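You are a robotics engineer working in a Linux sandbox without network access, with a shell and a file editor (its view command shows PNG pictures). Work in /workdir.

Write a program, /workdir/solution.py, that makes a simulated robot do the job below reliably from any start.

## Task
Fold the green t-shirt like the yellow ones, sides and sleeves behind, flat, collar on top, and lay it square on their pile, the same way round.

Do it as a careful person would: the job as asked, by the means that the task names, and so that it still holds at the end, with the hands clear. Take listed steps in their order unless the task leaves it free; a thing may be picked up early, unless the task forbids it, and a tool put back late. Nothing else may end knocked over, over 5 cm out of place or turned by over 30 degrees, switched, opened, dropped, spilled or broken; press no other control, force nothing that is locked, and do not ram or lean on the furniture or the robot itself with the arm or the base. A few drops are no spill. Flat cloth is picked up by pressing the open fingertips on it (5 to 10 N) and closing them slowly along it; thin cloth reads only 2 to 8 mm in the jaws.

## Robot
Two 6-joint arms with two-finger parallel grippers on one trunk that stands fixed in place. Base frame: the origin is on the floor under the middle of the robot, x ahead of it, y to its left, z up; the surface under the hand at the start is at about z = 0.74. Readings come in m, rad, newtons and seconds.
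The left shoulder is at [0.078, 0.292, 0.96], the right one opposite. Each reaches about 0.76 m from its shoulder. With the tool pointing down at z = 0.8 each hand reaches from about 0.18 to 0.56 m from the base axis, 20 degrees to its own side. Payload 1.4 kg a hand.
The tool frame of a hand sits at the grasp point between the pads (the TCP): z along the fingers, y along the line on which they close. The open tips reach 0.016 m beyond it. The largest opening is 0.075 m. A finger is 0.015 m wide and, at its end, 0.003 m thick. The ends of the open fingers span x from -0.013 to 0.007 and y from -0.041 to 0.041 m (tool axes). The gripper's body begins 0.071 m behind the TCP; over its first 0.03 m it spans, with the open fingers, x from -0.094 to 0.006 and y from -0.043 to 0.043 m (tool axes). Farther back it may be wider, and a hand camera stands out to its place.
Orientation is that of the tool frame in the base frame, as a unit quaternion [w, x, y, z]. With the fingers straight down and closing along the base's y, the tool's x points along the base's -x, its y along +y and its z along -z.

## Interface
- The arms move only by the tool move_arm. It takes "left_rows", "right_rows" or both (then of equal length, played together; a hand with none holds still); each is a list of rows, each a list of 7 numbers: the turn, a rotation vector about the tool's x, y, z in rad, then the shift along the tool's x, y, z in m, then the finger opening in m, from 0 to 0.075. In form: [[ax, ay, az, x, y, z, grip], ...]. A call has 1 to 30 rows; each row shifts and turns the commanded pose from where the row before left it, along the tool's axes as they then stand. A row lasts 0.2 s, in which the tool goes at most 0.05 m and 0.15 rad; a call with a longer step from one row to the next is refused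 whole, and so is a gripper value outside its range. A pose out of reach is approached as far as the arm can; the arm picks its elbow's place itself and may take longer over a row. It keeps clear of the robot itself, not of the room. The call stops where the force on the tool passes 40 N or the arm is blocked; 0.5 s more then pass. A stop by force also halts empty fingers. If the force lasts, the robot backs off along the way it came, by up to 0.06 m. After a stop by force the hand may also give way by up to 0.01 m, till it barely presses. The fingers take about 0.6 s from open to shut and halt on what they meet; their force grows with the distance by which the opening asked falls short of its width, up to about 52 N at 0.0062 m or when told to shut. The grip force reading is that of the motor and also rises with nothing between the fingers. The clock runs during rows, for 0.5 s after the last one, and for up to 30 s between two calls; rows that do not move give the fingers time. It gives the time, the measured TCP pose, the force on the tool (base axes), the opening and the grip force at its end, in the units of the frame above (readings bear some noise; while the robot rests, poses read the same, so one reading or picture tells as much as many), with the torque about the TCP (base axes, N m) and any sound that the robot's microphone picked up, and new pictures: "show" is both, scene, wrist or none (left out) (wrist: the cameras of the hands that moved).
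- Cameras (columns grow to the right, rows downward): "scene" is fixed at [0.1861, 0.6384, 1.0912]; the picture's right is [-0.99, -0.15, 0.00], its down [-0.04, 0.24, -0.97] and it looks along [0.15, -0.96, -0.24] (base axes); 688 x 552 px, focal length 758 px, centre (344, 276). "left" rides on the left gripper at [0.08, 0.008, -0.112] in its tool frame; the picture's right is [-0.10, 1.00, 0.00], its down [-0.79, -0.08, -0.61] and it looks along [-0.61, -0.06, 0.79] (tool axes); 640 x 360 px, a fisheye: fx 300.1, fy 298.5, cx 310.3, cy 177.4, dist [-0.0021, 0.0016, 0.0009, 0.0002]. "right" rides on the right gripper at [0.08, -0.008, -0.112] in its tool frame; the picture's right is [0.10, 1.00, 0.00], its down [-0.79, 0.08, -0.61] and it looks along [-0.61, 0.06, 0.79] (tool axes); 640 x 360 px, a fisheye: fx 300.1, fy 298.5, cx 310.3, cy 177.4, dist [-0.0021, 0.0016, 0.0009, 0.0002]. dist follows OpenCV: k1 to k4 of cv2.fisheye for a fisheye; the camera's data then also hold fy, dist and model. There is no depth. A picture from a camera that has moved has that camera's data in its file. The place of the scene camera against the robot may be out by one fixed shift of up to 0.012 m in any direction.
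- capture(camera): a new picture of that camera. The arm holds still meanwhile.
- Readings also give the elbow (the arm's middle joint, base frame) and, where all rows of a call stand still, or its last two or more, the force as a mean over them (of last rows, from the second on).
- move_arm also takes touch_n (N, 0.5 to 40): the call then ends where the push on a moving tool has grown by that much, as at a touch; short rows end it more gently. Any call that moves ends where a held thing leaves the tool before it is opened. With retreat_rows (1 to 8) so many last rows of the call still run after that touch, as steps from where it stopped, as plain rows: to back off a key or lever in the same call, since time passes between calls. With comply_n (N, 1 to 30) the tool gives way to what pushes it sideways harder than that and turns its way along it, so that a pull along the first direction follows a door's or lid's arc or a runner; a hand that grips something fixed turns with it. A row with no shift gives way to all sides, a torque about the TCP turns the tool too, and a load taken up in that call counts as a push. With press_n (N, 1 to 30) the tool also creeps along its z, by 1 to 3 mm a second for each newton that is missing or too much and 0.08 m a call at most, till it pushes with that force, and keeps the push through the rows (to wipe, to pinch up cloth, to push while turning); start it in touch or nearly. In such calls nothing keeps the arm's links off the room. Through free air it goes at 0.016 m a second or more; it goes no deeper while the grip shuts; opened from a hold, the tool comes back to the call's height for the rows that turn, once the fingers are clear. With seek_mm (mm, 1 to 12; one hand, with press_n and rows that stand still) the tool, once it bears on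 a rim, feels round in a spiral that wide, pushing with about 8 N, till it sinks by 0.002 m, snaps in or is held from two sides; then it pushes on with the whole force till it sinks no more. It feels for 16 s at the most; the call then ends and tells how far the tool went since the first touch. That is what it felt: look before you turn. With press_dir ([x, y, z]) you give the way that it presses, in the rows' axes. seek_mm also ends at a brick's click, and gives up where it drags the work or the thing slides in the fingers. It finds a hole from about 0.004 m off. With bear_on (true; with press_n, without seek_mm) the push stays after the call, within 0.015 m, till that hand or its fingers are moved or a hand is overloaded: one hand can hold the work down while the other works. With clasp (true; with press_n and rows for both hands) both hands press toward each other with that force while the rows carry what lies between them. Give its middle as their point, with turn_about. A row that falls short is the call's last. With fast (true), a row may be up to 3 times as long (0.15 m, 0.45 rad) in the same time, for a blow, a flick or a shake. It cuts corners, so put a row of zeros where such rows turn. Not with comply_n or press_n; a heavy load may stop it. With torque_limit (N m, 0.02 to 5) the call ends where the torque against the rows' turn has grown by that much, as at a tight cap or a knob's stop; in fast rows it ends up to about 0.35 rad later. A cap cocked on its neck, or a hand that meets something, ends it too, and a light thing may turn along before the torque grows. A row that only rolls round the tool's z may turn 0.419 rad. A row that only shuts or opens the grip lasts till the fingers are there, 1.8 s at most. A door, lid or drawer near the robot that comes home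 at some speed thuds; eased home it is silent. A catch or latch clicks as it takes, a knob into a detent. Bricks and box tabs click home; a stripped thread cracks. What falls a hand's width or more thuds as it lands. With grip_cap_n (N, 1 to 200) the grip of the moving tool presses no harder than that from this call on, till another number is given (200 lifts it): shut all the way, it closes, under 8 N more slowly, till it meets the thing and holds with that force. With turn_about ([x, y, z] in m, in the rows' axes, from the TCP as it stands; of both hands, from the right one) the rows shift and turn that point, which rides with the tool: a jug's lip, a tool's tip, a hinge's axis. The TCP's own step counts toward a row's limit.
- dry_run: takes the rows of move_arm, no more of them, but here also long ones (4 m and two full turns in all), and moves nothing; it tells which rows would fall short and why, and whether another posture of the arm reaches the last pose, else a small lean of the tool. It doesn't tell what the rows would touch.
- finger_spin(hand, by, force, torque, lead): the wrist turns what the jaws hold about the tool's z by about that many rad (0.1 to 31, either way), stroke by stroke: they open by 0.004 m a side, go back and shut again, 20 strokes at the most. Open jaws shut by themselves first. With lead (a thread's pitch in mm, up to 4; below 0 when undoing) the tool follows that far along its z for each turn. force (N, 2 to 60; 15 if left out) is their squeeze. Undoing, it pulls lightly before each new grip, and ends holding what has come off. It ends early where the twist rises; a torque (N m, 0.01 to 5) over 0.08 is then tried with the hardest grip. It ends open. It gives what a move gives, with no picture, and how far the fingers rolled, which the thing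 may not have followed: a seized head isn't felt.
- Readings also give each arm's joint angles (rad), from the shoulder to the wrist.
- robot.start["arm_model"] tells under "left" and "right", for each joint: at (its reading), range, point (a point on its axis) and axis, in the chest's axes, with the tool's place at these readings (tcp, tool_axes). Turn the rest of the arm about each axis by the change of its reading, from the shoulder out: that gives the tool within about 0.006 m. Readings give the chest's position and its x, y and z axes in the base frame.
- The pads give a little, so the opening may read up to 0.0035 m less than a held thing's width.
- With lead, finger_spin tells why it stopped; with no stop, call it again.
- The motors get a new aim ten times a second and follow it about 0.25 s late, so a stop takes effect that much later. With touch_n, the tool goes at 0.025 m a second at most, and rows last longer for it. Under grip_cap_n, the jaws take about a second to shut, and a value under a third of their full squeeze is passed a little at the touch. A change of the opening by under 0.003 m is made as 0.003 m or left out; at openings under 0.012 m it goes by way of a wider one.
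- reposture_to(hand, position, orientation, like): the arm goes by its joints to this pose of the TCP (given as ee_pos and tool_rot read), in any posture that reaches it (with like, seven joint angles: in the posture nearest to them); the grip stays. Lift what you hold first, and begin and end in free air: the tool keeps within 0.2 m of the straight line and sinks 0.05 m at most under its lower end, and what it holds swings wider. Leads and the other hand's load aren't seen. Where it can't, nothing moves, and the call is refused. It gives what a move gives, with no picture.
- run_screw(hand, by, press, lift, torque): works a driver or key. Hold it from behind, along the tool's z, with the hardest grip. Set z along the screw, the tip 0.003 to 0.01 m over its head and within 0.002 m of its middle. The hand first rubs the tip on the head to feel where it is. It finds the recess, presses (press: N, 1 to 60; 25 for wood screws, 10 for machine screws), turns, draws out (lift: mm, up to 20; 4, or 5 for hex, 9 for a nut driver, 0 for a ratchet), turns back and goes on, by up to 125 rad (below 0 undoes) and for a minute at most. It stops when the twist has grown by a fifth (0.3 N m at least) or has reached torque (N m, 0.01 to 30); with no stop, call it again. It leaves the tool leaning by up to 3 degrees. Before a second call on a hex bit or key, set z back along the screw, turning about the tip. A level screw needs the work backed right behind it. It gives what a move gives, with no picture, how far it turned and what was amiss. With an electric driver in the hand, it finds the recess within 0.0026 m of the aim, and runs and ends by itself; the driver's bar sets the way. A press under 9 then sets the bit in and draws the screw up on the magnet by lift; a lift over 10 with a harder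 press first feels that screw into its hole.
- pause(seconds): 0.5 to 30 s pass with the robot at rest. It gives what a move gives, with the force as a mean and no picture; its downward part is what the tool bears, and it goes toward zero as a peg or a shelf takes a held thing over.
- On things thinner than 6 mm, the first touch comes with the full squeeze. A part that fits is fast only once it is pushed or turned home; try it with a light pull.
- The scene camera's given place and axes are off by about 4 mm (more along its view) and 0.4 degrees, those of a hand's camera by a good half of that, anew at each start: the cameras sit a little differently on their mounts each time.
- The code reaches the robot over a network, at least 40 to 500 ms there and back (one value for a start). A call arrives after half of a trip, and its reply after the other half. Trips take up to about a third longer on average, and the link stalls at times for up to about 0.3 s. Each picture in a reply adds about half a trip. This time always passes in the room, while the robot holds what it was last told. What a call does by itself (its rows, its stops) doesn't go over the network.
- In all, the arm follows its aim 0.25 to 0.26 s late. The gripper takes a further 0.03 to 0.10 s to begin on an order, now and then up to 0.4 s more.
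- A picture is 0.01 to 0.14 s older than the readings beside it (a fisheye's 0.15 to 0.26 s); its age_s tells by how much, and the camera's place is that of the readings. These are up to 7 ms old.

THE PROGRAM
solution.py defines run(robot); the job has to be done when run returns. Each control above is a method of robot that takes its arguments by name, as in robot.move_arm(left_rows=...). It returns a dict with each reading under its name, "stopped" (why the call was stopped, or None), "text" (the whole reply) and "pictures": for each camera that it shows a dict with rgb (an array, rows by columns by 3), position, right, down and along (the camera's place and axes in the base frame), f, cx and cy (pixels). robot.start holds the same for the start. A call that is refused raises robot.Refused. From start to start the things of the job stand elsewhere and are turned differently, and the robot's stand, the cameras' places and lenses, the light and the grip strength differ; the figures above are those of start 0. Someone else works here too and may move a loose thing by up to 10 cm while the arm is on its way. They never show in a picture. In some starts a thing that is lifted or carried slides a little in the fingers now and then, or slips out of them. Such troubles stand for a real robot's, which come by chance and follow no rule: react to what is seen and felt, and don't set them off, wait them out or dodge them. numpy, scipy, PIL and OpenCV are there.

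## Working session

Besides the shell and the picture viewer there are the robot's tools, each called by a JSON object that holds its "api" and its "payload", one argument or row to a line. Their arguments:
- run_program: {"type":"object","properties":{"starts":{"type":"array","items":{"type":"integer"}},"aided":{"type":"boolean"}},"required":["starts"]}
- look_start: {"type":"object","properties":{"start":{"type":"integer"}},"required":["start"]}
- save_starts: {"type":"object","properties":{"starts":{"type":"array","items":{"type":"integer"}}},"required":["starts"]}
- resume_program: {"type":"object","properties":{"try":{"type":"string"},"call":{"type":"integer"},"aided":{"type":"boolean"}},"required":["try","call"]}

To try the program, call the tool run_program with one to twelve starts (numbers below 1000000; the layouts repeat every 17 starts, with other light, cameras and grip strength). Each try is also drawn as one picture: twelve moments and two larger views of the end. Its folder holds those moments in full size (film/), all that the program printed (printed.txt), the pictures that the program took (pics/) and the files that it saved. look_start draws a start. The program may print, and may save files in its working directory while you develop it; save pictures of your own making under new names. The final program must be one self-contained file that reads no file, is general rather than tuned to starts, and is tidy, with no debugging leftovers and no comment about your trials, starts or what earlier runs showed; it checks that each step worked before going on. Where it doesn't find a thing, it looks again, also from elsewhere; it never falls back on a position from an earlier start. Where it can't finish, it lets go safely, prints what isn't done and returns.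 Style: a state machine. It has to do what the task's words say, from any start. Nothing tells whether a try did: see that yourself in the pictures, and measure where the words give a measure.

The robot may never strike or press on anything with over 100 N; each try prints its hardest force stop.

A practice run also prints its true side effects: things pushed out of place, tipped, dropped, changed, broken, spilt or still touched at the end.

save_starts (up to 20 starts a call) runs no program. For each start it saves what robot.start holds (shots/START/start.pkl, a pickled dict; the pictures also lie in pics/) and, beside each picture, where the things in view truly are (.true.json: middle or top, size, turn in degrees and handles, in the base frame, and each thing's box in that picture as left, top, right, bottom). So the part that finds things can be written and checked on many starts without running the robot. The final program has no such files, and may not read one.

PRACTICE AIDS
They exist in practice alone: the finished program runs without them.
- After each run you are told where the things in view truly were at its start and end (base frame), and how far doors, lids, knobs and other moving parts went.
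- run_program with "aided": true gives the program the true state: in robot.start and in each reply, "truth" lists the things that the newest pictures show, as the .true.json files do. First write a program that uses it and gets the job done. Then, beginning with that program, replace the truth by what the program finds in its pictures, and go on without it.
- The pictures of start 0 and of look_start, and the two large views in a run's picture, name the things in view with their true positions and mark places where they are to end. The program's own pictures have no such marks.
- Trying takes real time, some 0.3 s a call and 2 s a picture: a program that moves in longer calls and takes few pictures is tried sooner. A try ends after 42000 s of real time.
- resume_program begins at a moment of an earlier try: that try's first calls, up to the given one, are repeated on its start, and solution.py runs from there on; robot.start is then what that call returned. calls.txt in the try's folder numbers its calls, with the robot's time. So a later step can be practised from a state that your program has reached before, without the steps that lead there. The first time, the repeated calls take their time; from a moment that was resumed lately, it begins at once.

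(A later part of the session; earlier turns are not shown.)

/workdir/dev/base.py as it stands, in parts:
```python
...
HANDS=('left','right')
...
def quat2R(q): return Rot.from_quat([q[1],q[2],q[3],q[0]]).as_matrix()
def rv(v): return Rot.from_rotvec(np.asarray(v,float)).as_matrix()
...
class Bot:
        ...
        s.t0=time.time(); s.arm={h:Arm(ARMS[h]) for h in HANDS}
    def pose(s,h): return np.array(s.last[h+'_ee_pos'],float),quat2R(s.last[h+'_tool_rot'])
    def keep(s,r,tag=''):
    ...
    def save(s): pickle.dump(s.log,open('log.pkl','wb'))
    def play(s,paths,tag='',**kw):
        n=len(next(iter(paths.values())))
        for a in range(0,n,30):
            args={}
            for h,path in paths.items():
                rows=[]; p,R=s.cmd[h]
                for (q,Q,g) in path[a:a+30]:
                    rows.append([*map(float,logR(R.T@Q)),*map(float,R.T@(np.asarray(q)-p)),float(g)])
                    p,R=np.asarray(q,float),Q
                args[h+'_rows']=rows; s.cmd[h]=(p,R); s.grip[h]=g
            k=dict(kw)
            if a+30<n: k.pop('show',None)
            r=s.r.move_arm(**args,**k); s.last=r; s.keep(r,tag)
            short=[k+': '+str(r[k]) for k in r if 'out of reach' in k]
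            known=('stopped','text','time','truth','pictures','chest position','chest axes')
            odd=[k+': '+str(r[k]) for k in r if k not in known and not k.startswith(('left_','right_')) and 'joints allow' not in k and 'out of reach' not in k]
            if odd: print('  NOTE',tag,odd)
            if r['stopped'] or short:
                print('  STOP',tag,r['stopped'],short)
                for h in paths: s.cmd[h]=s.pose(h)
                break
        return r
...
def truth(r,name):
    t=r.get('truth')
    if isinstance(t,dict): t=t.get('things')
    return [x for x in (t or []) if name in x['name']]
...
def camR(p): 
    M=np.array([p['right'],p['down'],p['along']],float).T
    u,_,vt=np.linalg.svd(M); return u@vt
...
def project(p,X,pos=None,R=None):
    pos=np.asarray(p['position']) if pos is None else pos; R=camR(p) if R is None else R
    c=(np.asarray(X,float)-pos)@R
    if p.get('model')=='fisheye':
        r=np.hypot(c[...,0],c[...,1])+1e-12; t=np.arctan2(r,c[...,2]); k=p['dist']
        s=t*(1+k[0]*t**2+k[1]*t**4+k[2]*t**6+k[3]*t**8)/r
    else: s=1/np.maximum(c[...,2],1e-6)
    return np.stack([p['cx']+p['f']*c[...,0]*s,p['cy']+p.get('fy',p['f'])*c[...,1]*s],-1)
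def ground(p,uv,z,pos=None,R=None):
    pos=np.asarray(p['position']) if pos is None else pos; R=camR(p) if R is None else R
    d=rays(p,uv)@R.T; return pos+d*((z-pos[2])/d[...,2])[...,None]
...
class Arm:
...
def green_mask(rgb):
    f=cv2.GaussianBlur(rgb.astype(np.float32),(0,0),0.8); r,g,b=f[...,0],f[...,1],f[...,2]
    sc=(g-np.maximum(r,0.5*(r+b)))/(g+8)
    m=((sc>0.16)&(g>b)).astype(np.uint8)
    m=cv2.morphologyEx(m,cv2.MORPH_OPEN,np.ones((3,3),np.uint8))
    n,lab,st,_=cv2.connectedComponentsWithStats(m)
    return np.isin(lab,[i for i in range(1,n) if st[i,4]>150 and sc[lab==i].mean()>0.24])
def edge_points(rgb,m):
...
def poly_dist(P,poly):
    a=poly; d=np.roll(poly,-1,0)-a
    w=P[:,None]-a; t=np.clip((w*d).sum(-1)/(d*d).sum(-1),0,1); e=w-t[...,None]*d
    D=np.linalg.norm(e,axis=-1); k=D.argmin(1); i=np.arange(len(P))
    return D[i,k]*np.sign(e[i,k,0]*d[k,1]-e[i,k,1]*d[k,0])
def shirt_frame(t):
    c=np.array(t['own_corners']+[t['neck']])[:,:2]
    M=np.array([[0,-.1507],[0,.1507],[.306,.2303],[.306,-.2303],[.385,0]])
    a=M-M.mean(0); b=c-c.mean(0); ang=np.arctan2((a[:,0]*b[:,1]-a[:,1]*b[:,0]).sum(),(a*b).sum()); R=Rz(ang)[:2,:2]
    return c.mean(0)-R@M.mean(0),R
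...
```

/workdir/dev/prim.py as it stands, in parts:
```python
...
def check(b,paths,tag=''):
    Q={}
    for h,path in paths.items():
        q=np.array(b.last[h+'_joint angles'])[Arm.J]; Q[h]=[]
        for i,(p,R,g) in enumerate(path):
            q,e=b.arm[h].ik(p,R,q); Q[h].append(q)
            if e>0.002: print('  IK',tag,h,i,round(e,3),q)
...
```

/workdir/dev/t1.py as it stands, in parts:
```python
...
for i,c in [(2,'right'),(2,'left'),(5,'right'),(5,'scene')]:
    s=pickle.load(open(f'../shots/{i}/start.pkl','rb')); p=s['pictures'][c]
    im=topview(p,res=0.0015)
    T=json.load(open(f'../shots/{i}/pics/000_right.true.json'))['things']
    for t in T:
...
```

{"api": "run_program", "payload": {
  "starts": [0,17,34],
  "aided": true
}}

```text
start 0: the program ran to its end; ended at 37 s after 26 calls; force stops 0; side effects: none; picture: runs/004_start0/film.png
truly, at the start (base frame, m): green t-shirt middle [0.392, 0.003, 0.742], its own corners (two of the hem, then the upper outer ends) [[0.2, -0.163, 0.742], [0.175, 0.137, 0.742], [0.474, 0.241, 0.743], [0.511, -0.218, 0.743]], the middle of its top edge [0.571, 0.018, 0.742], 100% lying open; folded yellow t-shirt middle [0.371, -0.377, 0.77], turned -84.0 degrees; folded yellow t-shirt middle [0.377, -0.369, 0.75], turned -87.0 degrees
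truly, at the end (base frame, m): green t-shirt middle [0.392, 0.003, 0.742], its own corners (two of the hem, then the upper outer ends) [[0.2, -0.163, 0.742], [0.175, 0.137, 0.742], [0.474, 0.241, 0.743], [0.511, -0.218, 0.743]], the middle of its top edge [0.571, 0.018, 0.742], 100% lying open; folded yellow t-shirt middle [0.371, -0.377, 0.77], turned -84.0 degrees; folded yellow t-shirt middle [0.377, -0.369, 0.75], turned -87.0 degrees
out of reach, approached as far as the arm can: row 1 (row 1: joint 4 at its end (1 is at the shoulder); short by 0.002 m and 0.07 rad)']
cal t=7.3 rt=24 l p=[0.3841 0.16   0.976 ] dp=[0. 0. 0.] dr=[0. 0. 0.] F=[1.6, -0.9, 1.0] w=0.075 gf=0.1
cal t=7.3 rt=24 r p=[ 0.3832 -0.1561  0.9739] dp=[ 0.  -0.6  0. ] dr=[ 0.  -0.   0.2] F=[2.0, 0.3, 1.2] w=0.075 gf=0.0
cal t=9.8 rt=30 l p=[0.2993 0.3303 0.9727] dp=[-0.7  0.3  2.7] dr=[0.2 0.1 0.2] F=[0.1, -0.2, -0.3] w=0.075 gf=0.0
cal t=9.8 rt=30 r p=[ 0.3019 -0.3315  0.9711] dp=[ 1.9 -1.5  1.1] dr=[-0.3  0.7  0.4] F=[2.7, 0.7, 0.9] w=0.075 gf=0.0
cal t=12.4 rt=38 l p=[0.2698 0.1331 0.8521] dp=[-0.2  3.1  2.1] dr=[ 0.3 -0.1 -0.8] F=[0.5, 0.1, 0.0] w=0.075 gf=0.0
cal t=12.4 rt=38 r p=[ 0.2698 -0.1356  0.8519] dp=[-0.2 -5.6  1.9] dr=[-0.3  0.3  1.9] F=[-0.3, 0.6, 1.2] w=0.075 gf=0.0
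cal t=14.8 rt=45 l p=[0.451  0.1724 0.8525] dp=[1.  2.4 2.5] dr=[ 0.3 -0.6  0.2] F=[-3.2, 1.7, 0.2] w=0.075 gf=0.1
cal t=14.8 rt=45 r p=[ 0.4498 -0.1722  0.8503] dp=[-0.2 -2.2  0.3] dr=[-0.3 -0.3  0.5] F=[-3.1, -1.0, 0.1] w=0.075 gf=0.0
cal t=18.8 rt=57 l p=[0.4999 0.1533 0.8228] dp=[-0.1  3.3  2.8] dr=[ 0.5 -0.2  0.2] F=[1.1, -0.8, 0.1] w=0.075 gf=0.0
cal t=18.8 rt=57 r p=[ 0.4967 -0.1522  0.8196] dp=[-3.3 -2.2 -0.4] dr=[-0.6  0.5  0.6] F=[2.5, 1.7, 0.2] w=0.075 gf=0.1
cal t=21.2 rt=64 l p=[0.3032 0.1569 0.8188] dp=[ 3.2  6.9 -1.2] dr=[ 1.2 -0.2 -0.9] F=[2.4, -0.1, -0.9] w=0.075 gf=0.1
cal t=21.2 rt=64 r p=[ 0.2972 -0.156   0.8193] dp=[-2.8 -6.  -0.7] dr=[-1.3  0.4  1.5] F=[1.1, 0.3, 0.0] w=0.075 gf=0.1
cal t=26.9 rt=77 l p=[0.35   0.122  0.8511] dp=[0.  2.  1.1] dr=[ 0.1 -0.5 -0.8] F=[-2.2, 0.8, 0.5] w=0.075 gf=0.1
cal t=26.9 rt=77 r p=[ 0.3491 -0.1236  0.8509] dp=[-0.9 -3.6  0.9] dr=[-0.  -0.3  1.6] F=[-0.2, -1.0, 1.0] w=0.075 gf=0.0
cal t=30.1 rt=86 l p=[0.419  0.123  0.8019] dp=[-1.   3.   1.9] dr=[ 0.   0.  -0.1] F=[-0.9, 0.1, 1.5] w=0.075 gf=0.1
cal t=30.1 rt=86 r p=[ 0.4174 -0.1233  0.8018] dp=[-2.6 -3.3  1.8] dr=[-0.   0.4  0.7] F=[-0.2, -0.5, 1.1] w=0.075 gf=0.2
cal t=33.5 rt=96 l p=[0.5813 0.1201 0.8039] dp=[1.3 0.1 3.9] dr=[-0.1 -0.7  0.1] F=[-3.6, 1.6, 0.2] w=0.075 gf=0.1
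cal t=33.5 rt=96 r p=[ 0.5801 -0.1191  0.8017] dp=[0.1 0.9 1.7] dr=[ 0.1 -0.7  0.7] F=[-2.9, -1.9, 1.0] w=0.075 gf=0.0
cal t=36.5 rt=104 l p=[0.5002 0.2011 1.1211] dp=[0.2 1.1 1.1] dr=[-0.6 -0.6 -0.1] F=[-1.1, 2.6, -1.7] w=0.075 gf=0.1
cal t=36.5 rt=104 r p=[ 0.4991 -0.1986  1.12  ] dp=[-0.9  1.4  0. ] dr=[ 0.6 -0.3  0.9] F=[-3.1, -2.4, -2.3] w=0.075 gf=0.2

start 17: the program ran to its end; ended at 32 s after 12 calls; force stops 0; side effects: none; picture: runs/004_start17/film.png
truly, at the start (base frame, m): green t-shirt middle [0.392, 0.004, 0.742], its own corners (two of the hem, then the upper outer ends) [[0.2, -0.163, 0.742], [0.175, 0.137, 0.742], [0.474, 0.241, 0.743], [0.511, -0.218, 0.743]], the middle of its top edge [0.571, 0.018, 0.742], 100% lying open; folded yellow t-shirt middle [0.372, -0.377, 0.77], turned -84.0 degrees; folded yellow t-shirt middle [0.377, -0.369, 0.75], turned -87.0 degrees
truly, at the end (base frame, m): green t-shirt middle [0.383, 0.009, 0.746], its own corners (two of the hem, then the upper outer ends) [[0.192, -0.079, 0.771], [0.168, 0.11, 0.742], [0.465, 0.222, 0.742], [0.479, 0.017, 0.762]], the middle of its top edge [0.561, -0.002, 0.742], 79% lying open; folded yellow t-shirt middle [0.372, -0.377, 0.77], turned -84.0 degrees; folded yellow t-shirt middle [0.377, -0.369, 0.75], turned -87.0 degrees
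pinch near t=5.1 rt=9 l p=[ 0.2133 -0.1467  0.7749] dp=[-0.2481  2.7424  3.9   ] dr=[ 0.2  0.1 -0.5] F=[-0.6, 0.2, 0.6] w=0.035 gf=0.0
pinch near t=5.1 rt=9 r p=[ 0.479  -0.1999  0.7725] dp=[-3.7671 -0.0366  2.264 ] dr=[ 0.1  0.9 -0. ] F=[-0.9, -1.3, 0.8] w=0.0355 gf=0.1
pinch press t=7.1 rt=30 l p=[ 0.2129 -0.148   0.7637] dp=[-0.6481  1.4424 -7.3   ] dr=[-0.   0.3 -0.4] F=[0.0, 4.0, 9.4] w=0.035 gf=0.0
pinch press t=7.1 rt=30 r p=[ 0.4817 -0.1996  0.757 ] dp=[ -1.0671   0.2634 -13.236 ] dr=[ 0.1  0.9 -0.1] F=[-4.0, -1.3, 7.4] w=0.0355 gf=0.1
pinch shut t=18.4 rt=301 l p=[ 0.2125 -0.1511  0.7639] dp=[-1.0481 -1.6576 -7.1   ] dr=[-0.9  0.7 -0.3] F=[-0.2, -0.2, 8.4] w=0.003 gf=51.5
pinch shut t=18.4 rt=301 r p=[ 0.4833 -0.1968  0.7573] dp=[  0.5329   3.0634 -12.936 ] dr=[0.7 0.6 0. ] F=[-2.1, 0.0, 8.7] w=0.004 gf=11.0
mid t=21.1 rt=355 l p=[ 0.2094 -0.0918  0.7894] dp=[  0.4758   7.8751 -10.5509] dr=[2.2 0.3 0.7] F=[0.3, -3.2, -1.4] w=0.003 gf=51.7
mid t=21.1 rt=355 r p=[ 0.4755 -0.0858  0.8565] dp=[ 3.6878 -1.9359 -5.3894] dr=[ 0.5 -0.1  1. ] F=[-2.0, -1.4, 0.6] w=0.004 gf=10.2
  STOP fold2 None ["left hand out of reach, approached as far as the arm can: row 4 (row 4: the arm would meet the robot's body; short by 0.006 m and 0.035 rad)"]
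end t=23.2 rt=404 l p=[ 0.2074 -0.0687  0.7798] dp=[0. 0. 0.] dr=[0. 0. 0.] F=[-0.2, -1.6, -1.6] w=0.003 gf=52.3
end t=23.2 rt=404 r p=[ 0.4624 -0.0215  0.8219] dp=[0. 0. 0.] dr=[0. 0. 0.] F=[-3.0, -1.8, 0.1] w=0.004 gf=10.7
look t=31.7 rt=482 l p=[0.3018 0.1391 0.9681] dp=[ 1.8 -0.9 -1.9] dr=[-1.4 -1.3 -0.3] F=[-2.2, 0.9, -0.3] w=0.0747 gf=0.0
look t=31.7 rt=482 r p=[ 0.302  -0.1358  0.9626] dp=[ 2.   4.2 -7.4] dr=[-0.3 -1.6 -0.3] F=[2.0, 0.6, -0.2] w=0.075 gf=0.1
look [{'name': 'green t-shirt', 'centre': [0.383, 0.009, 0.746], 'corners': [[0.168, 0.11, 0.742], [0.198, -0.101, 0.748], [0.549, -0.098, 0.747], [0.465, 0.222, 0.742]], 'top_z': 0.779, 'own_corners': [[0.192, -0.079, 0.771], [0.168, 0.11, 0.742], [0.465, 0.222, 0.742], [0.479, 0.017, 0.762]], 'lies_open': 0.79, 'neck': [0.561, -0.002, 0.742]}]

start 34: the program ran to its end; ended at 33 s after 14 calls; force stops 0; side effects: none; picture: runs/004_start34/film.png
truly, at the start (base frame, m): green t-shirt middle [0.392, 0.003, 0.742], its own corners (two of the hem, then the upper outer ends) [[0.2, -0.163, 0.742], [0.175, 0.137, 0.742], [0.474, 0.241, 0.743], [0.511, -0.218, 0.743]], the middle of its top edge [0.571, 0.018, 0.742], 100% lying open; folded yellow t-shirt middle [0.371, -0.377, 0.77], turned -84.0 degrees; folded yellow t-shirt middle [0.377, -0.369, 0.75], turned -87.0 degrees
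truly, at the end (base frame, m): green t-shirt middle [0.399, 0.0, 0.748], its own corners (two of the hem, then the upper outer ends) [[0.208, -0.111, 0.755], [0.188, 0.064, 0.749], [0.474, 0.039, 0.766], [0.482, 0.045, 0.751]], the middle of its top edge [0.571, 0.029, 0.742], 58% lying open; folded yellow t-shirt middle [0.371, -0.377, 0.77], turned -84.0 degrees; folded yellow t-shirt middle [0.377, -0.369, 0.75], turned -87.0 degrees
pinch near t=4.0 rt=7 l p=[0.4432 0.2151 0.7736] dp=[-1.5537 -1.3264  2.6   ] dr=[-0.   0.6  0.5] F=[-0.7, -0.2, 1.5] w=0.035 gf=0.1
pinch near t=4.0 rt=7 r p=[ 0.4755 -0.201   0.7702] dp=[-4.7169 -0.9299  1.191 ] dr=[ 0.   1.  -0.4] F=[0.0, 0.4, 1.1] w=0.035 gf=0.0
pinch press t=5.8 rt=24 l p=[0.4448 0.2156 0.7585] dp=[  0.0463  -0.8264 -12.5   ] dr=[-0.   0.2  0.5] F=[-1.8, -1.1, 9.4] w=0.035 gf=0.1
pinch press t=5.8 rt=24 r p=[ 0.4809 -0.2     0.7575] dp=[  0.6831   0.0701 -11.509 ] dr=[ 0.2  0.8 -0.4] F=[-3.6, -0.6, 6.9] w=0.035 gf=0.0
pinch shut t=12.8 rt=176 l p=[0.4478 0.2163 0.7583] dp=[  3.0463  -0.1264 -12.7   ] dr=[ 0.3 -0.5  0.3] F=[0.1, -1.6, 8.4] w=0.004 gf=10.9
pinch shut t=12.8 rt=176 r p=[ 0.4862 -0.1965  0.7577] dp=[  5.9831   3.5701 -11.309 ] dr=[ 1.2 -0.1 -0.1] F=[-2.7, -0.2, 8.2] w=0.004 gf=11.9
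mid t=15.3 rt=242 l p=[0.4477 0.2162 0.7586] dp=[-0.1 -0.1  0.3] dr=[ 0.3 -0.5  0.3] F=[-0.2, -0.3, 6.8] w=0.004 gf=10.5
mid t=15.3 rt=242 r p=[ 0.4679 -0.0844  0.8556] dp=[-2.6995 -0.3405 -8.1316] dr=[ 1.1  0.6 -0.5] F=[0.6, 0.3, -1.4] w=0.0037 gf=10.5
end t=17.7 rt=297 l p=[0.4477 0.2162 0.7586] dp=[-0.1 -0.1  0.3] dr=[ 0.3 -0.5  0.3] F=[-1.3, -0.8, 7.0] w=0.004 gf=10.6
end t=17.7 rt=297 r p=[0.4521 0.0187 0.7621] dp=[-4.6822 -7.1208 -7.6505] dr=[ 0.4  1.8 -0.7] F=[-0.9, -0.5, 1.9] w=0.0037 gf=10.1
  STOP fold3 None ['left hand out of reach, approached as far as the arm can: row 13 (row 13: the arm would meet the other arm; short by 0.012 m and 0.017 rad)']
end t=26.8 rt=465 l p=[0.4509 0.0089 0.7953] dp=[0. 0. 0.] dr=[0. 0. 0.] F=[-1.9, 2.8, 1.2] w=0.0037 gf=10.1
end t=26.8 rt=465 r p=[ 0.3007 -0.144   0.9649] dp=[ 0.7 -4.  -5.1] dr=[-0.3 -0.4  0.7] F=[-1.0, -0.7, -1.1] w=0.0745 gf=0.1
  STOP off None ['left hand out of reach, approached as far as the arm can: row 1 (row 1: the arm would meet the other arm; short by 0.026 m and 0.0 rad)']
look t=33.0 rt=529 l p=[0.3013 0.1398 0.9654] dp=[ 1.3 -0.2 -4.6] dr=[ 0.4 -0.6 -0.2] F=[2.9, -1.5, -1.5] w=0.0745 gf=0.1
look t=33.0 rt=529 r p=[ 0.3009 -0.1438  0.9652] dp=[ 0.9 -3.8 -4.8] dr=[-0.2 -0.4  0.6] F=[-0.7, -0.2, -0.4] w=0.0745 gf=0.1
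look [{'name': 'green t-shirt', 'centre': [0.399, 0.0, 0.748], 'corners': [[0.192, 0.089, 0.757], [0.214, -0.129, 0.755], [0.57, -0.066, 0.749], [0.579, 0.082, 0.742]], 'top_z': 0.781, 'own_corners': [[0.208, -0.111, 0.755], [0.188, 0.064, 0.749], [0.474, 0.039, 0.766], [0.482, 0.045, 0.751]], 'lies_open': 0.58, 'neck': [0.571, 0.029, 0.742]}]
```

```bash
ls /workdir/runs
```

```text
002_start1
003_start0
004_start0
004_start17
004_start34
```

```bash
cd /workdir && cat > dev/mont.py <<'EOF'
import sys,glob,os
from PIL import Image,ImageDraw
# usage: mont.py cols height run:glob ...
cols=int(sys.argv[1]); H=int(sys.argv[2]); W=H*16//9; fs=[]
for a in sys.argv[3:]:
    run,pats=a.split(':')
    for p in pats.split(','):
        fs+=sorted(glob.glob(f'/workdir/runs/{run}/'+(p if '/' in p else 'pics/'+p)+'*.png'))
rows=(len(fs)+cols-1)//cols; M=Image.new('RGB',(W*cols,H*rows))
for i,f in enumerate(fs):
    im=Image.open(f).convert('RGB')
    if im.size==(688,552): im=im.crop((0,165,688,552))
    im.thumbnail((W,H),Image.LANCZOS) if im.size[0]>W or im.size[1]>H else None
    d=ImageDraw.Draw(im); t=f.split('/')[3].split('_',1)[1]+' '+os.path.basename(f)[:-4]; d.rectangle((0,0,6*len(t)+4,11),fill='black'); d.text((2,0),t,fill='white')
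    M.paste(im,(W*(i%cols),H*(i//cols)))
M.save('/workdir/dev/v.png'); print(len(fs),M.size)
EOF
python3 dev/mont.py 3 290 004_start17:005,006,007,008,012; cp dev/v.png dev/v1.png;  python3 dev/mont.py 3 290 004_start34:004,005,006,007,009,010,011,014
```

```text
5 (1545, 580)
8 (1545, 870)
```

View /workdir/dev/v1.png

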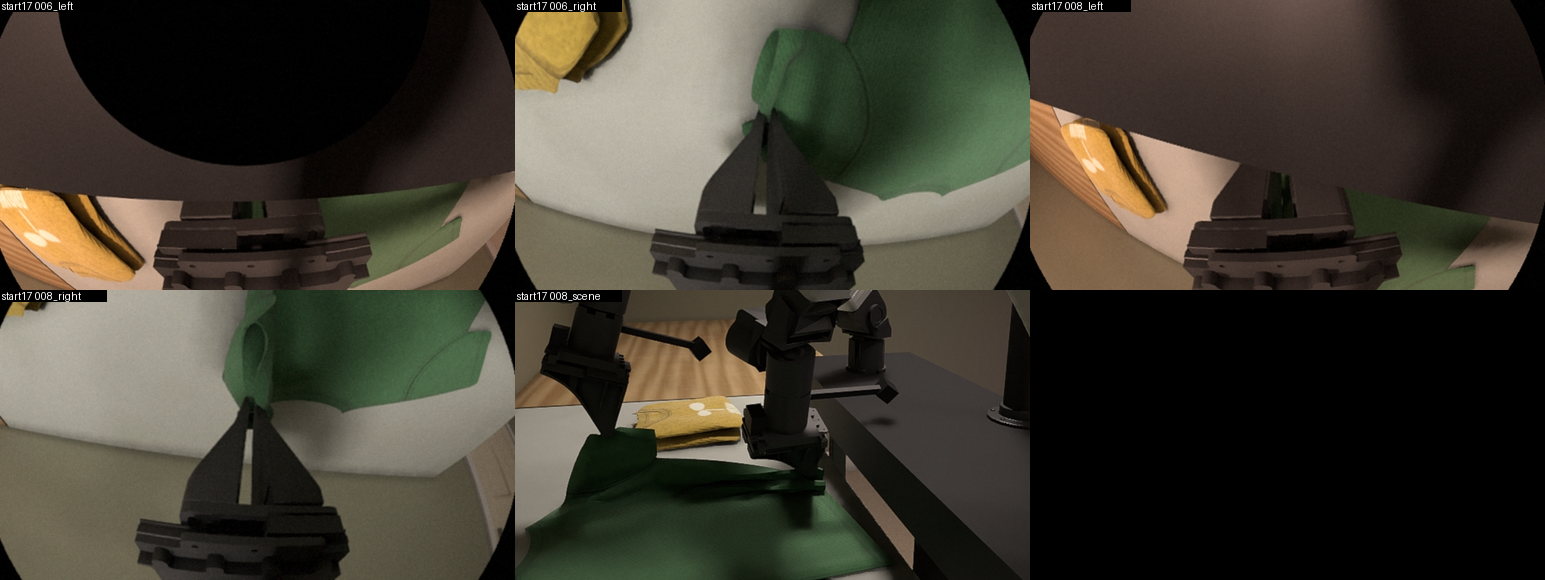

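View /workdir/dev/v.png

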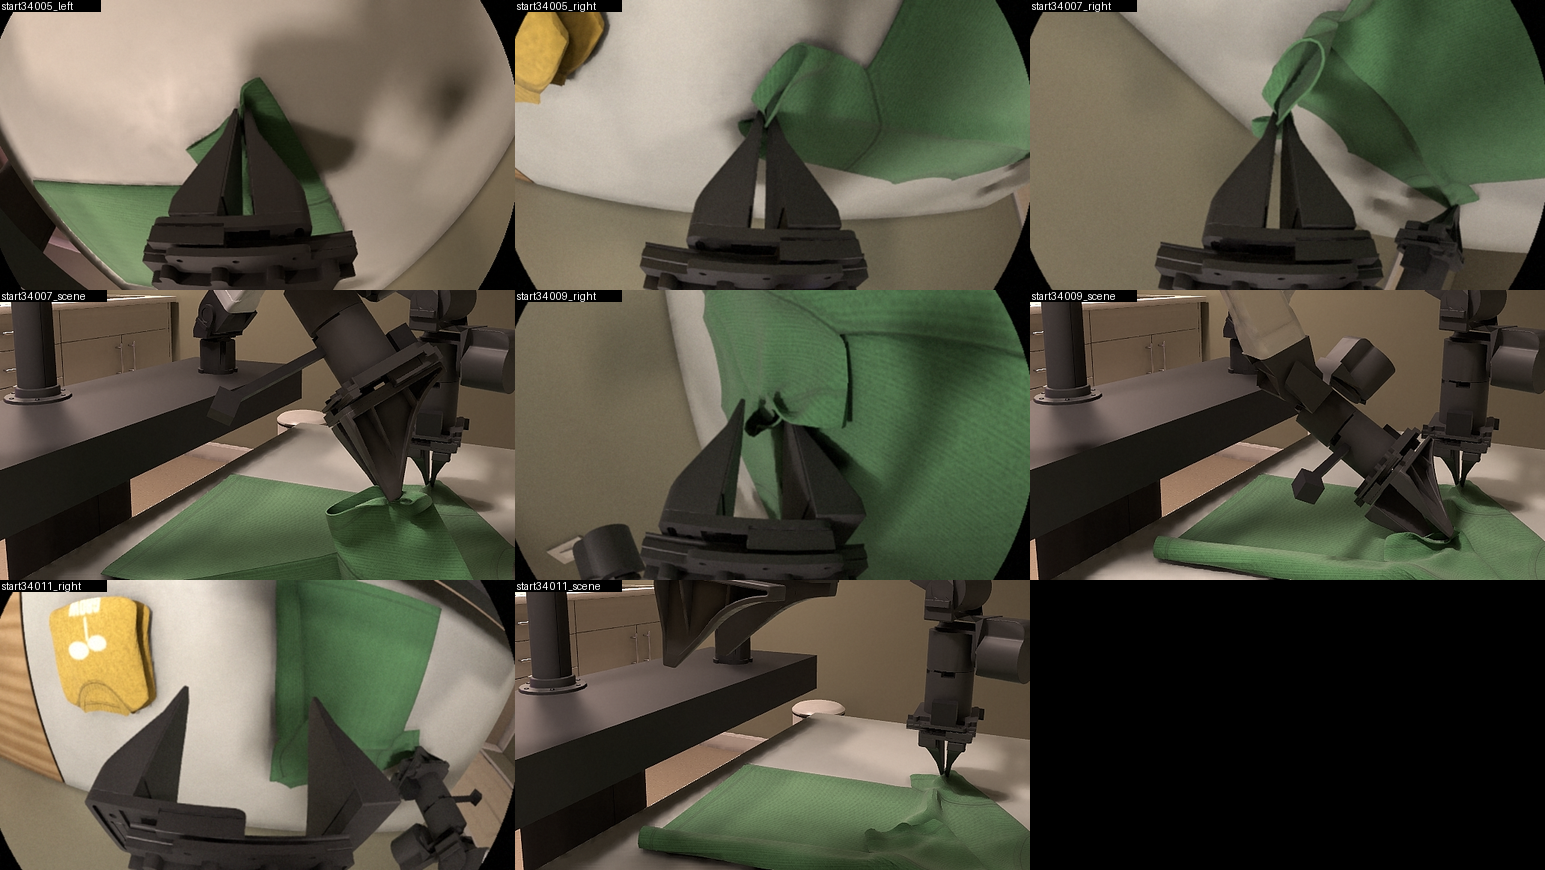

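```bash
cd /workdir && ls runs/004_start17/pics/*.png runs/004_start34/pics/*.png | xargs -n1 basename | tr '\n' ' '; python3 dev/mont.py 3 290 004_start17:015,016,017 004_start34:013,014_l,017,018,019
```

```text
000_left.png 000_right.png 000_scene.png 006_left.png 006_right.png 008_left.png 008_right.png 008_scene.png 009_left.png 009_right.png 009_scene.png 010_left.png 010_right.png 010_scene.png 015_left.png 015_right.png 015_scene.png 000_left.png 000_right.png 000_scene.png 005_left.png 005_right.png 007_right.png 007_scene.png 008_right.png 008_scene.png 009_right.png 009_scene.png 011_right.png 011_scene.png 012_left.png 012_scene.png 013_left.png 013_scene.png 016_left.png 016_right.png 016_scene.png 5 (1545, 580)
```

View /workdir/dev/v.png

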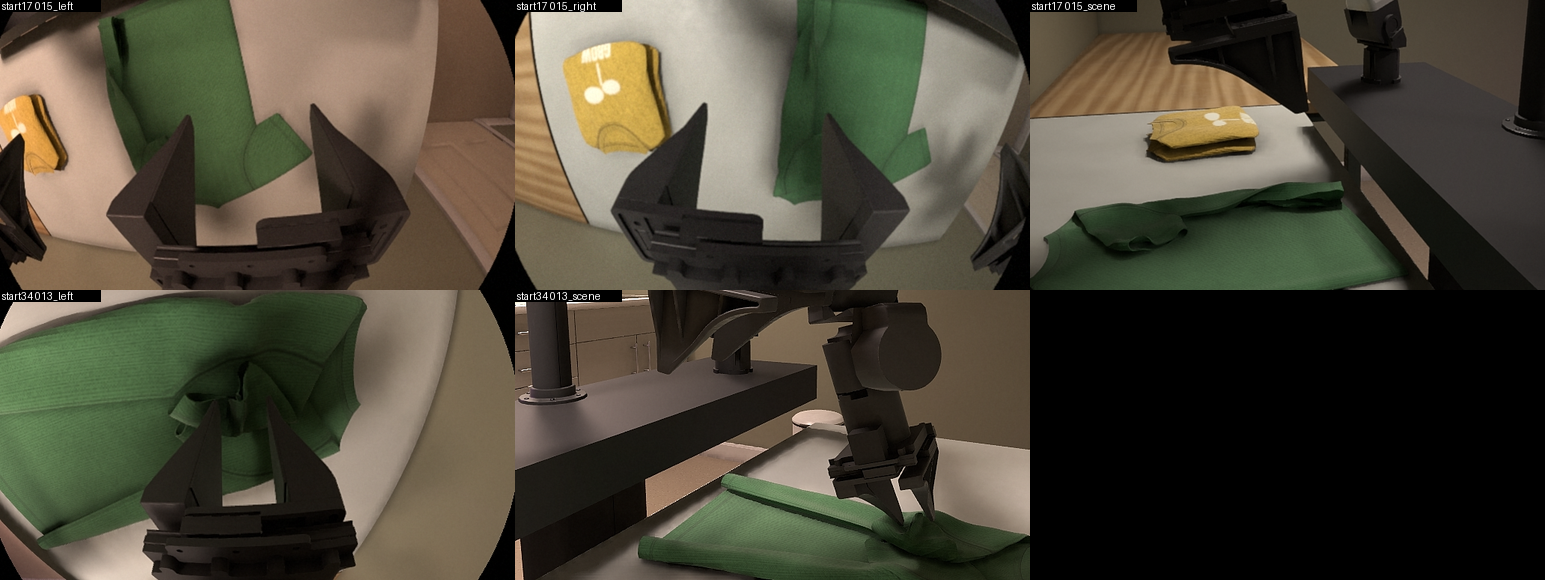

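```bash
cd /workdir && python3 dev/mont.py 2 360 004_start34:016,012_l
```

```text
4 (1280, 720)
```

View /workdir/dev/v.png

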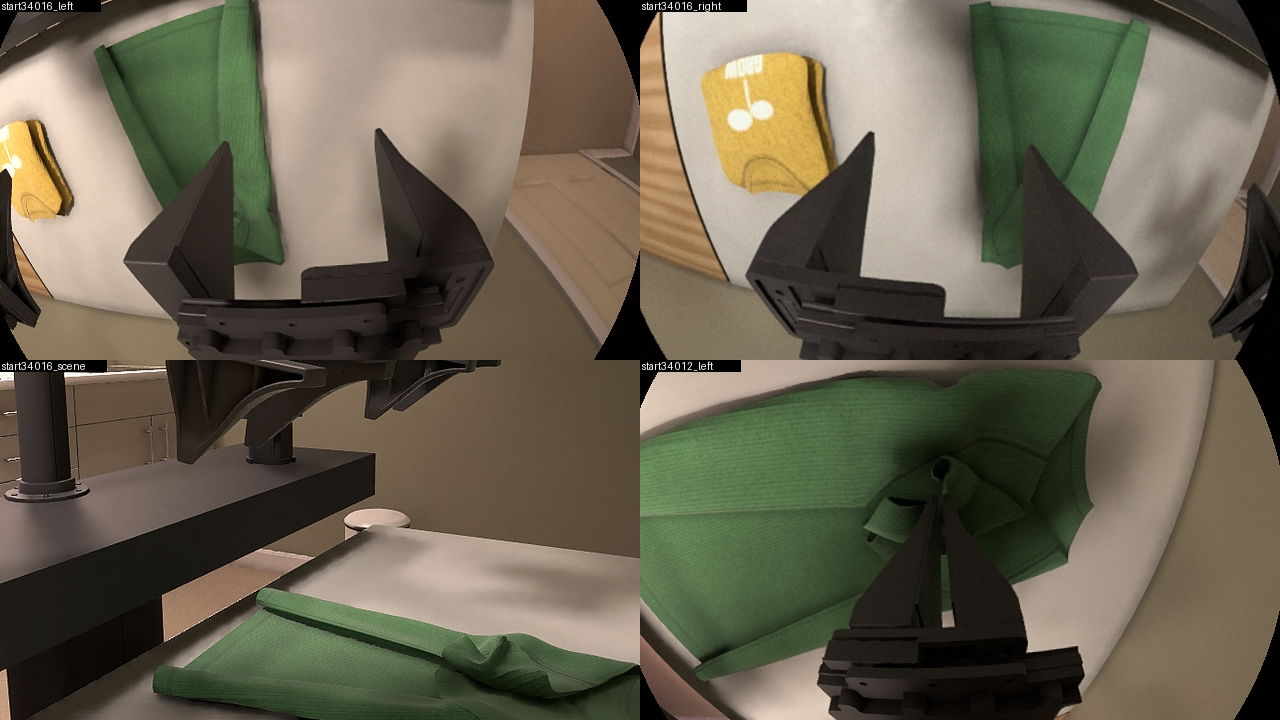

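```bash
cd /workdir/dev && cat > t4.py <<'EOF'
from base import *
import json
from scipy.optimize import least_squares
half=np.array([[0,.1505],[.2305,.150],[.217,.188],[.298,.2365],[.306,.2305],[.3485,.1523],[.3854,.064],[.396,.05],[.3845,.027]])
poly=np.vstack([half*[1,-1],[[.382,0]],half[::-1]])
L=pickle.load(open('../runs/004_start0/log.pkl','rb'))
o,F=shirt_frame(truth(L[0],'green')[0])
for h in HANDS:
  for d in L:
    if not d['pictures'] or h not in d['pictures']: continue
    p=d['pictures'][h]; e=edge_points(p['rgb'],green_mask(p['rgb']))[::3]
    if len(e)<30: continue
    tcp=np.array(d[h+'_ee_pos']); R=quat2R(d[h+'_tool_rot'])
    def res(x):
        E=rv(R@x[:3]); G=ground(p,e,0.742,tcp+x[3:]+E@(p['position']-tcp),E@camR(p))
        return np.r_[poly_dist((G[:,:2]-o)@F,poly)/0.0015,x/np.r_[[0.05]*3,[0.006]*3]]
    s=least_squares(res,np.zeros(6),loss='soft_l1'); x=s.x; sd=np.sqrt(np.diag(np.linalg.inv(s.jac.T@s.jac)))
    print(h[0],tcp.round(2),np.array(d[h+'_joint angles'])[Arm.J].round(1),len(e),'tool',np.degrees(x[:3]).round(1),'d',(x[3:]*1000).round(0),'sd',np.degrees(sd[:3]).max().round(1),(sd[3:]*1000).round(0),'res %.1f'%(np.median(abs(s.fun))*1.5))
# colours of shirt and table
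print()
for i in range(17):
    s=pickle.load(open(f'../shots/{i}/start.pkl','rb'))
    T=json.load(open(f'../shots/{i}/pics/000_right.true.json'))['things']
    o,F=shirt_frame([x for x in T if 'neck' in x][0]); y=[x for x in T if 'yaw' in x][0]['centre']
    out=''
    for c in HANDS:
        p=s['pictures'][c]; f=cv2.blur(p['rgb'],(9,9)); sg=1 if c=='left' else -1
        for X in ([*(o+F@[.15,0.08*sg]),.742],[*(o+F@[.12,.21*sg]),.74],[y[0]-.02,y[1]+.06,.78]):
            u,v=project(p,X).astype(int); out+=str(f[np.clip(v,0,359),np.clip(u,0,639)])
        out+=' | '
    print(i,out)
EOF
python3 t4.py
```

```text
l [0.36 0.16 0.95] [0.4 0.4 1.5 1.3 1.6 0.4] 199 tool [-0.2  2.5 -1. ] d [ 7.  2. -6.] sd 0.1 [1. 1. 1.] res 0.4
l [0.3  0.14 0.97] [0.5 0.3 1.5 1.4 1.5 0.5] 199 tool [-0.3  2.4 -1.1] d [10.  3. -5.] sd 0.1 [1. 1. 1.] res 0.3
l [0.38 0.14 0.97] [0.4 0.6 1.1 1.5 1.5 0.4] 194 tool [ 0.   2.5 -1.1] d [ 8.  1. -6.] sd 0.1 [1. 1. 1.] res 0.4
l [0.38 0.16 0.98] [0.4 0.6 1.1 1.5 1.5 0. ] 171 tool [ 0.8  2.5 -0.9] d [ 7. -0. -7.] sd 0.2 [1. 1. 1.] res 0.5
l [0.38 0.16 0.98] [0.4 0.6 1.1 1.5 1.5 0. ] 172 tool [ 0.8  2.5 -0.9] d [ 7. -0. -7.] sd 0.2 [1. 1. 1.] res 0.5
l [0.45 0.17 0.85] [0.3 0.8 1.3 1.1 1.6 0.3] 165 tool [ 0.1  3.5 -1.5] d [ 7.  2. -6.] sd 0.2 [1. 1. 1.] res 0.5
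l [0.35 0.12 0.85] [0.4 0.4 1.9 0.9 1.6 1.5] 163 tool [-2.6  1.3 -0.7] d [ 6.  4. -3.] sd 0.5 [1. 1. 2.] res 0.3
l [0.5  0.2  1.12] [ 0.5  0.6  0.8  1.5  2.1 -1.3] 123 tool [ 1.9 -1.   0.1] d [  4.   6. -16.] sd 0.6 [5. 3. 2.] res 0.3
r [ 0.31 -0.13  0.95] [0.5 0.3 1.6 1.2 1.6 0.5] 201 tool [0.2 0.2 0.3] d [ 3. -2. -4.] sd 0.1 [1. 0. 0.] res 0.3
r [ 0.3  -0.14  0.97] [0.5 0.3 1.5 1.4 1.5 0.5] 209 tool [0.1 0.  0.2] d [ 5. -1. -5.] sd 0.1 [1. 1. 1.] res 0.3
r [ 0.38 -0.14  0.97] [0.4 0.6 1.1 1.5 1.5 0.4] 195 tool [-0.1  0.2  0.5] d [ 4. -1. -5.] sd 0.1 [1. 1. 1.] res 0.4
r [ 0.38 -0.16  0.97] [0.4 0.6 1.1 1.5 1.5 0.1] 179 tool [-0.3  0.3  0.2] d [ 4.  0. -7.] sd 0.2 [1. 1. 1.] res 0.4
r [ 0.38 -0.16  0.97] [0.4 0.6 1.1 1.5 1.6 0.1] 176 tool [-0.4  0.3  0.5] d [ 5. -1. -7.] sd 0.2 [1. 1. 1.] res 0.4
r [ 0.3  -0.33  0.97] [-0.   0.2  1.7  1.4  1.6 -0.4] 101 tool [-0.6 -0.4  0.3] d [ 6.  2. -6.] sd 0.2 [2. 1. 2.] res 0.7
r [ 0.27 -0.14  0.85] [0.6 0.2 2.1 0.8 1.6 0.5] 144 tool [0.2 0.3 0.2] d [ 4. -2. -3.] sd 0.1 [1. 0. 1.] res 0.1
r [ 0.45 -0.17  0.85] [0.3 0.8 1.3 1.1 1.6 0.3] 192 tool [0.1 0.7 0.9] d [ 2. -2. -4.] sd 0.2 [1. 0. 1.] res 0.6
r [ 0.5  -0.15  0.82] [ 0.4  0.9  1.1  1.1  1.6 -1.2] 143 tool [-0.8 -7.8  0.1] d [  1. -10.  -9.] sd 1.7 [0. 2. 1.] res 0.2
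r [ 0.3  -0.16  0.82] [ 0.5  0.2  2.3  0.5  1.3 -1.1] 181 tool [ 0.1  0.3 -0.2] d [ 2. -1. -3.] sd 0.1 [1. 0. 1.] res 0.2
r [ 0.35 -0.12  0.85] [0.4 0.4 1.9 0.9 1.6 1.4] 182 tool [ 0.3 -0.1 -0. ] d [-0. -1. -2.] sd 0.5 [1. 1. 2.] res 0.3
r [ 0.42 -0.12  0.8 ] [0.5 0.5 2.  0.3 1.8 0.4] 129 tool [ 0.3 -0.3  0.3] d [ 2. -4. -5.] sd 0.2 [1. 0. 1.] res 0.4
r [ 0.58 -0.12  0.8 ] [ 0.5  0.9  1.3  0.4  1.8 -0.8] 56 tool [-0.2 -0.1 -0.3] d [-2. -1. -3.] sd 0.8 [2. 5. 5.] res 0.2
r [ 0.5  -0.2   1.12] [ 0.5  0.5  0.8  1.5  2.1 -1.3] 121 tool [-0.4 -0.7  0.1] d [ 2. -2. -8.] sd 0.2 [2. 2. 2.] res 0.3

0 [ 84 116  74][172 157 140][210 162  77] | [58 87 57][212 208 194][228 189  88] | 
1 [68 98 61][142 135 117][173 139  61] | [46 66 40][188 177 159][216 172  76] | 
2 [64 89 58][148 137 125][170 132  60] | [47 69 44][164 157 144][188 151  69] | 
3 [58 93 66][128 132 132][140 120  61] | [37 59 40][150 150 145][170 142  68] | 
4 [66 90 57][149 135 122][91 66 25] | [48 67 41][167 151 137][104  76  29] | 
5 [54 74 46][188 174 158][142 107  43] | [ 87 131  88][199 198 186][218 183  87] | 
6 [ 73 103  66][163 152 136][86 62 23] | [59 88 59][192 192 185][230 194  93] | 
7 [63 90 58][142 134 123][201 161  83] | [66 95 62][187 179 166][209 169  79] | 
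8 [35 52 31][145 138 126][191 165 100] | [ 77 109  70][209 197 178][243 196  90] | 
9 [58 84 55][150 143 133][205 167  87] | [47 53 36][179 166 149][206 160  72] | 
10 [ 85 117  77][158 146 132][241 195  96] | [ 80 109  72][215 199 184][253 212 112] | 
11 [57 83 53][154 147 133][195 159  74] | [64 91 60][158 150 137][182 144  66] | 
12 [62 90 60][166 161 151][172 140  66] | [ 75 111  73][167 162 149][209 171  79] | 
13 [ 74 103  67][167 158 145][252 211 122] | [37 52 31][170 160 147][195 154  71] | 
14 [62 87 55][151 140 125][175 137  63] | [ 68 100  64][221 214 197][247 234 183] | 
15 [ 76 104  65][176 160 143][116  84  32] | [45 65 41][170 163 151][190 153  71] | 
16 [ 80 115  76][135 129 119][221 187 105] | [65 59 51][227 215 193][251 205  97] | 
```

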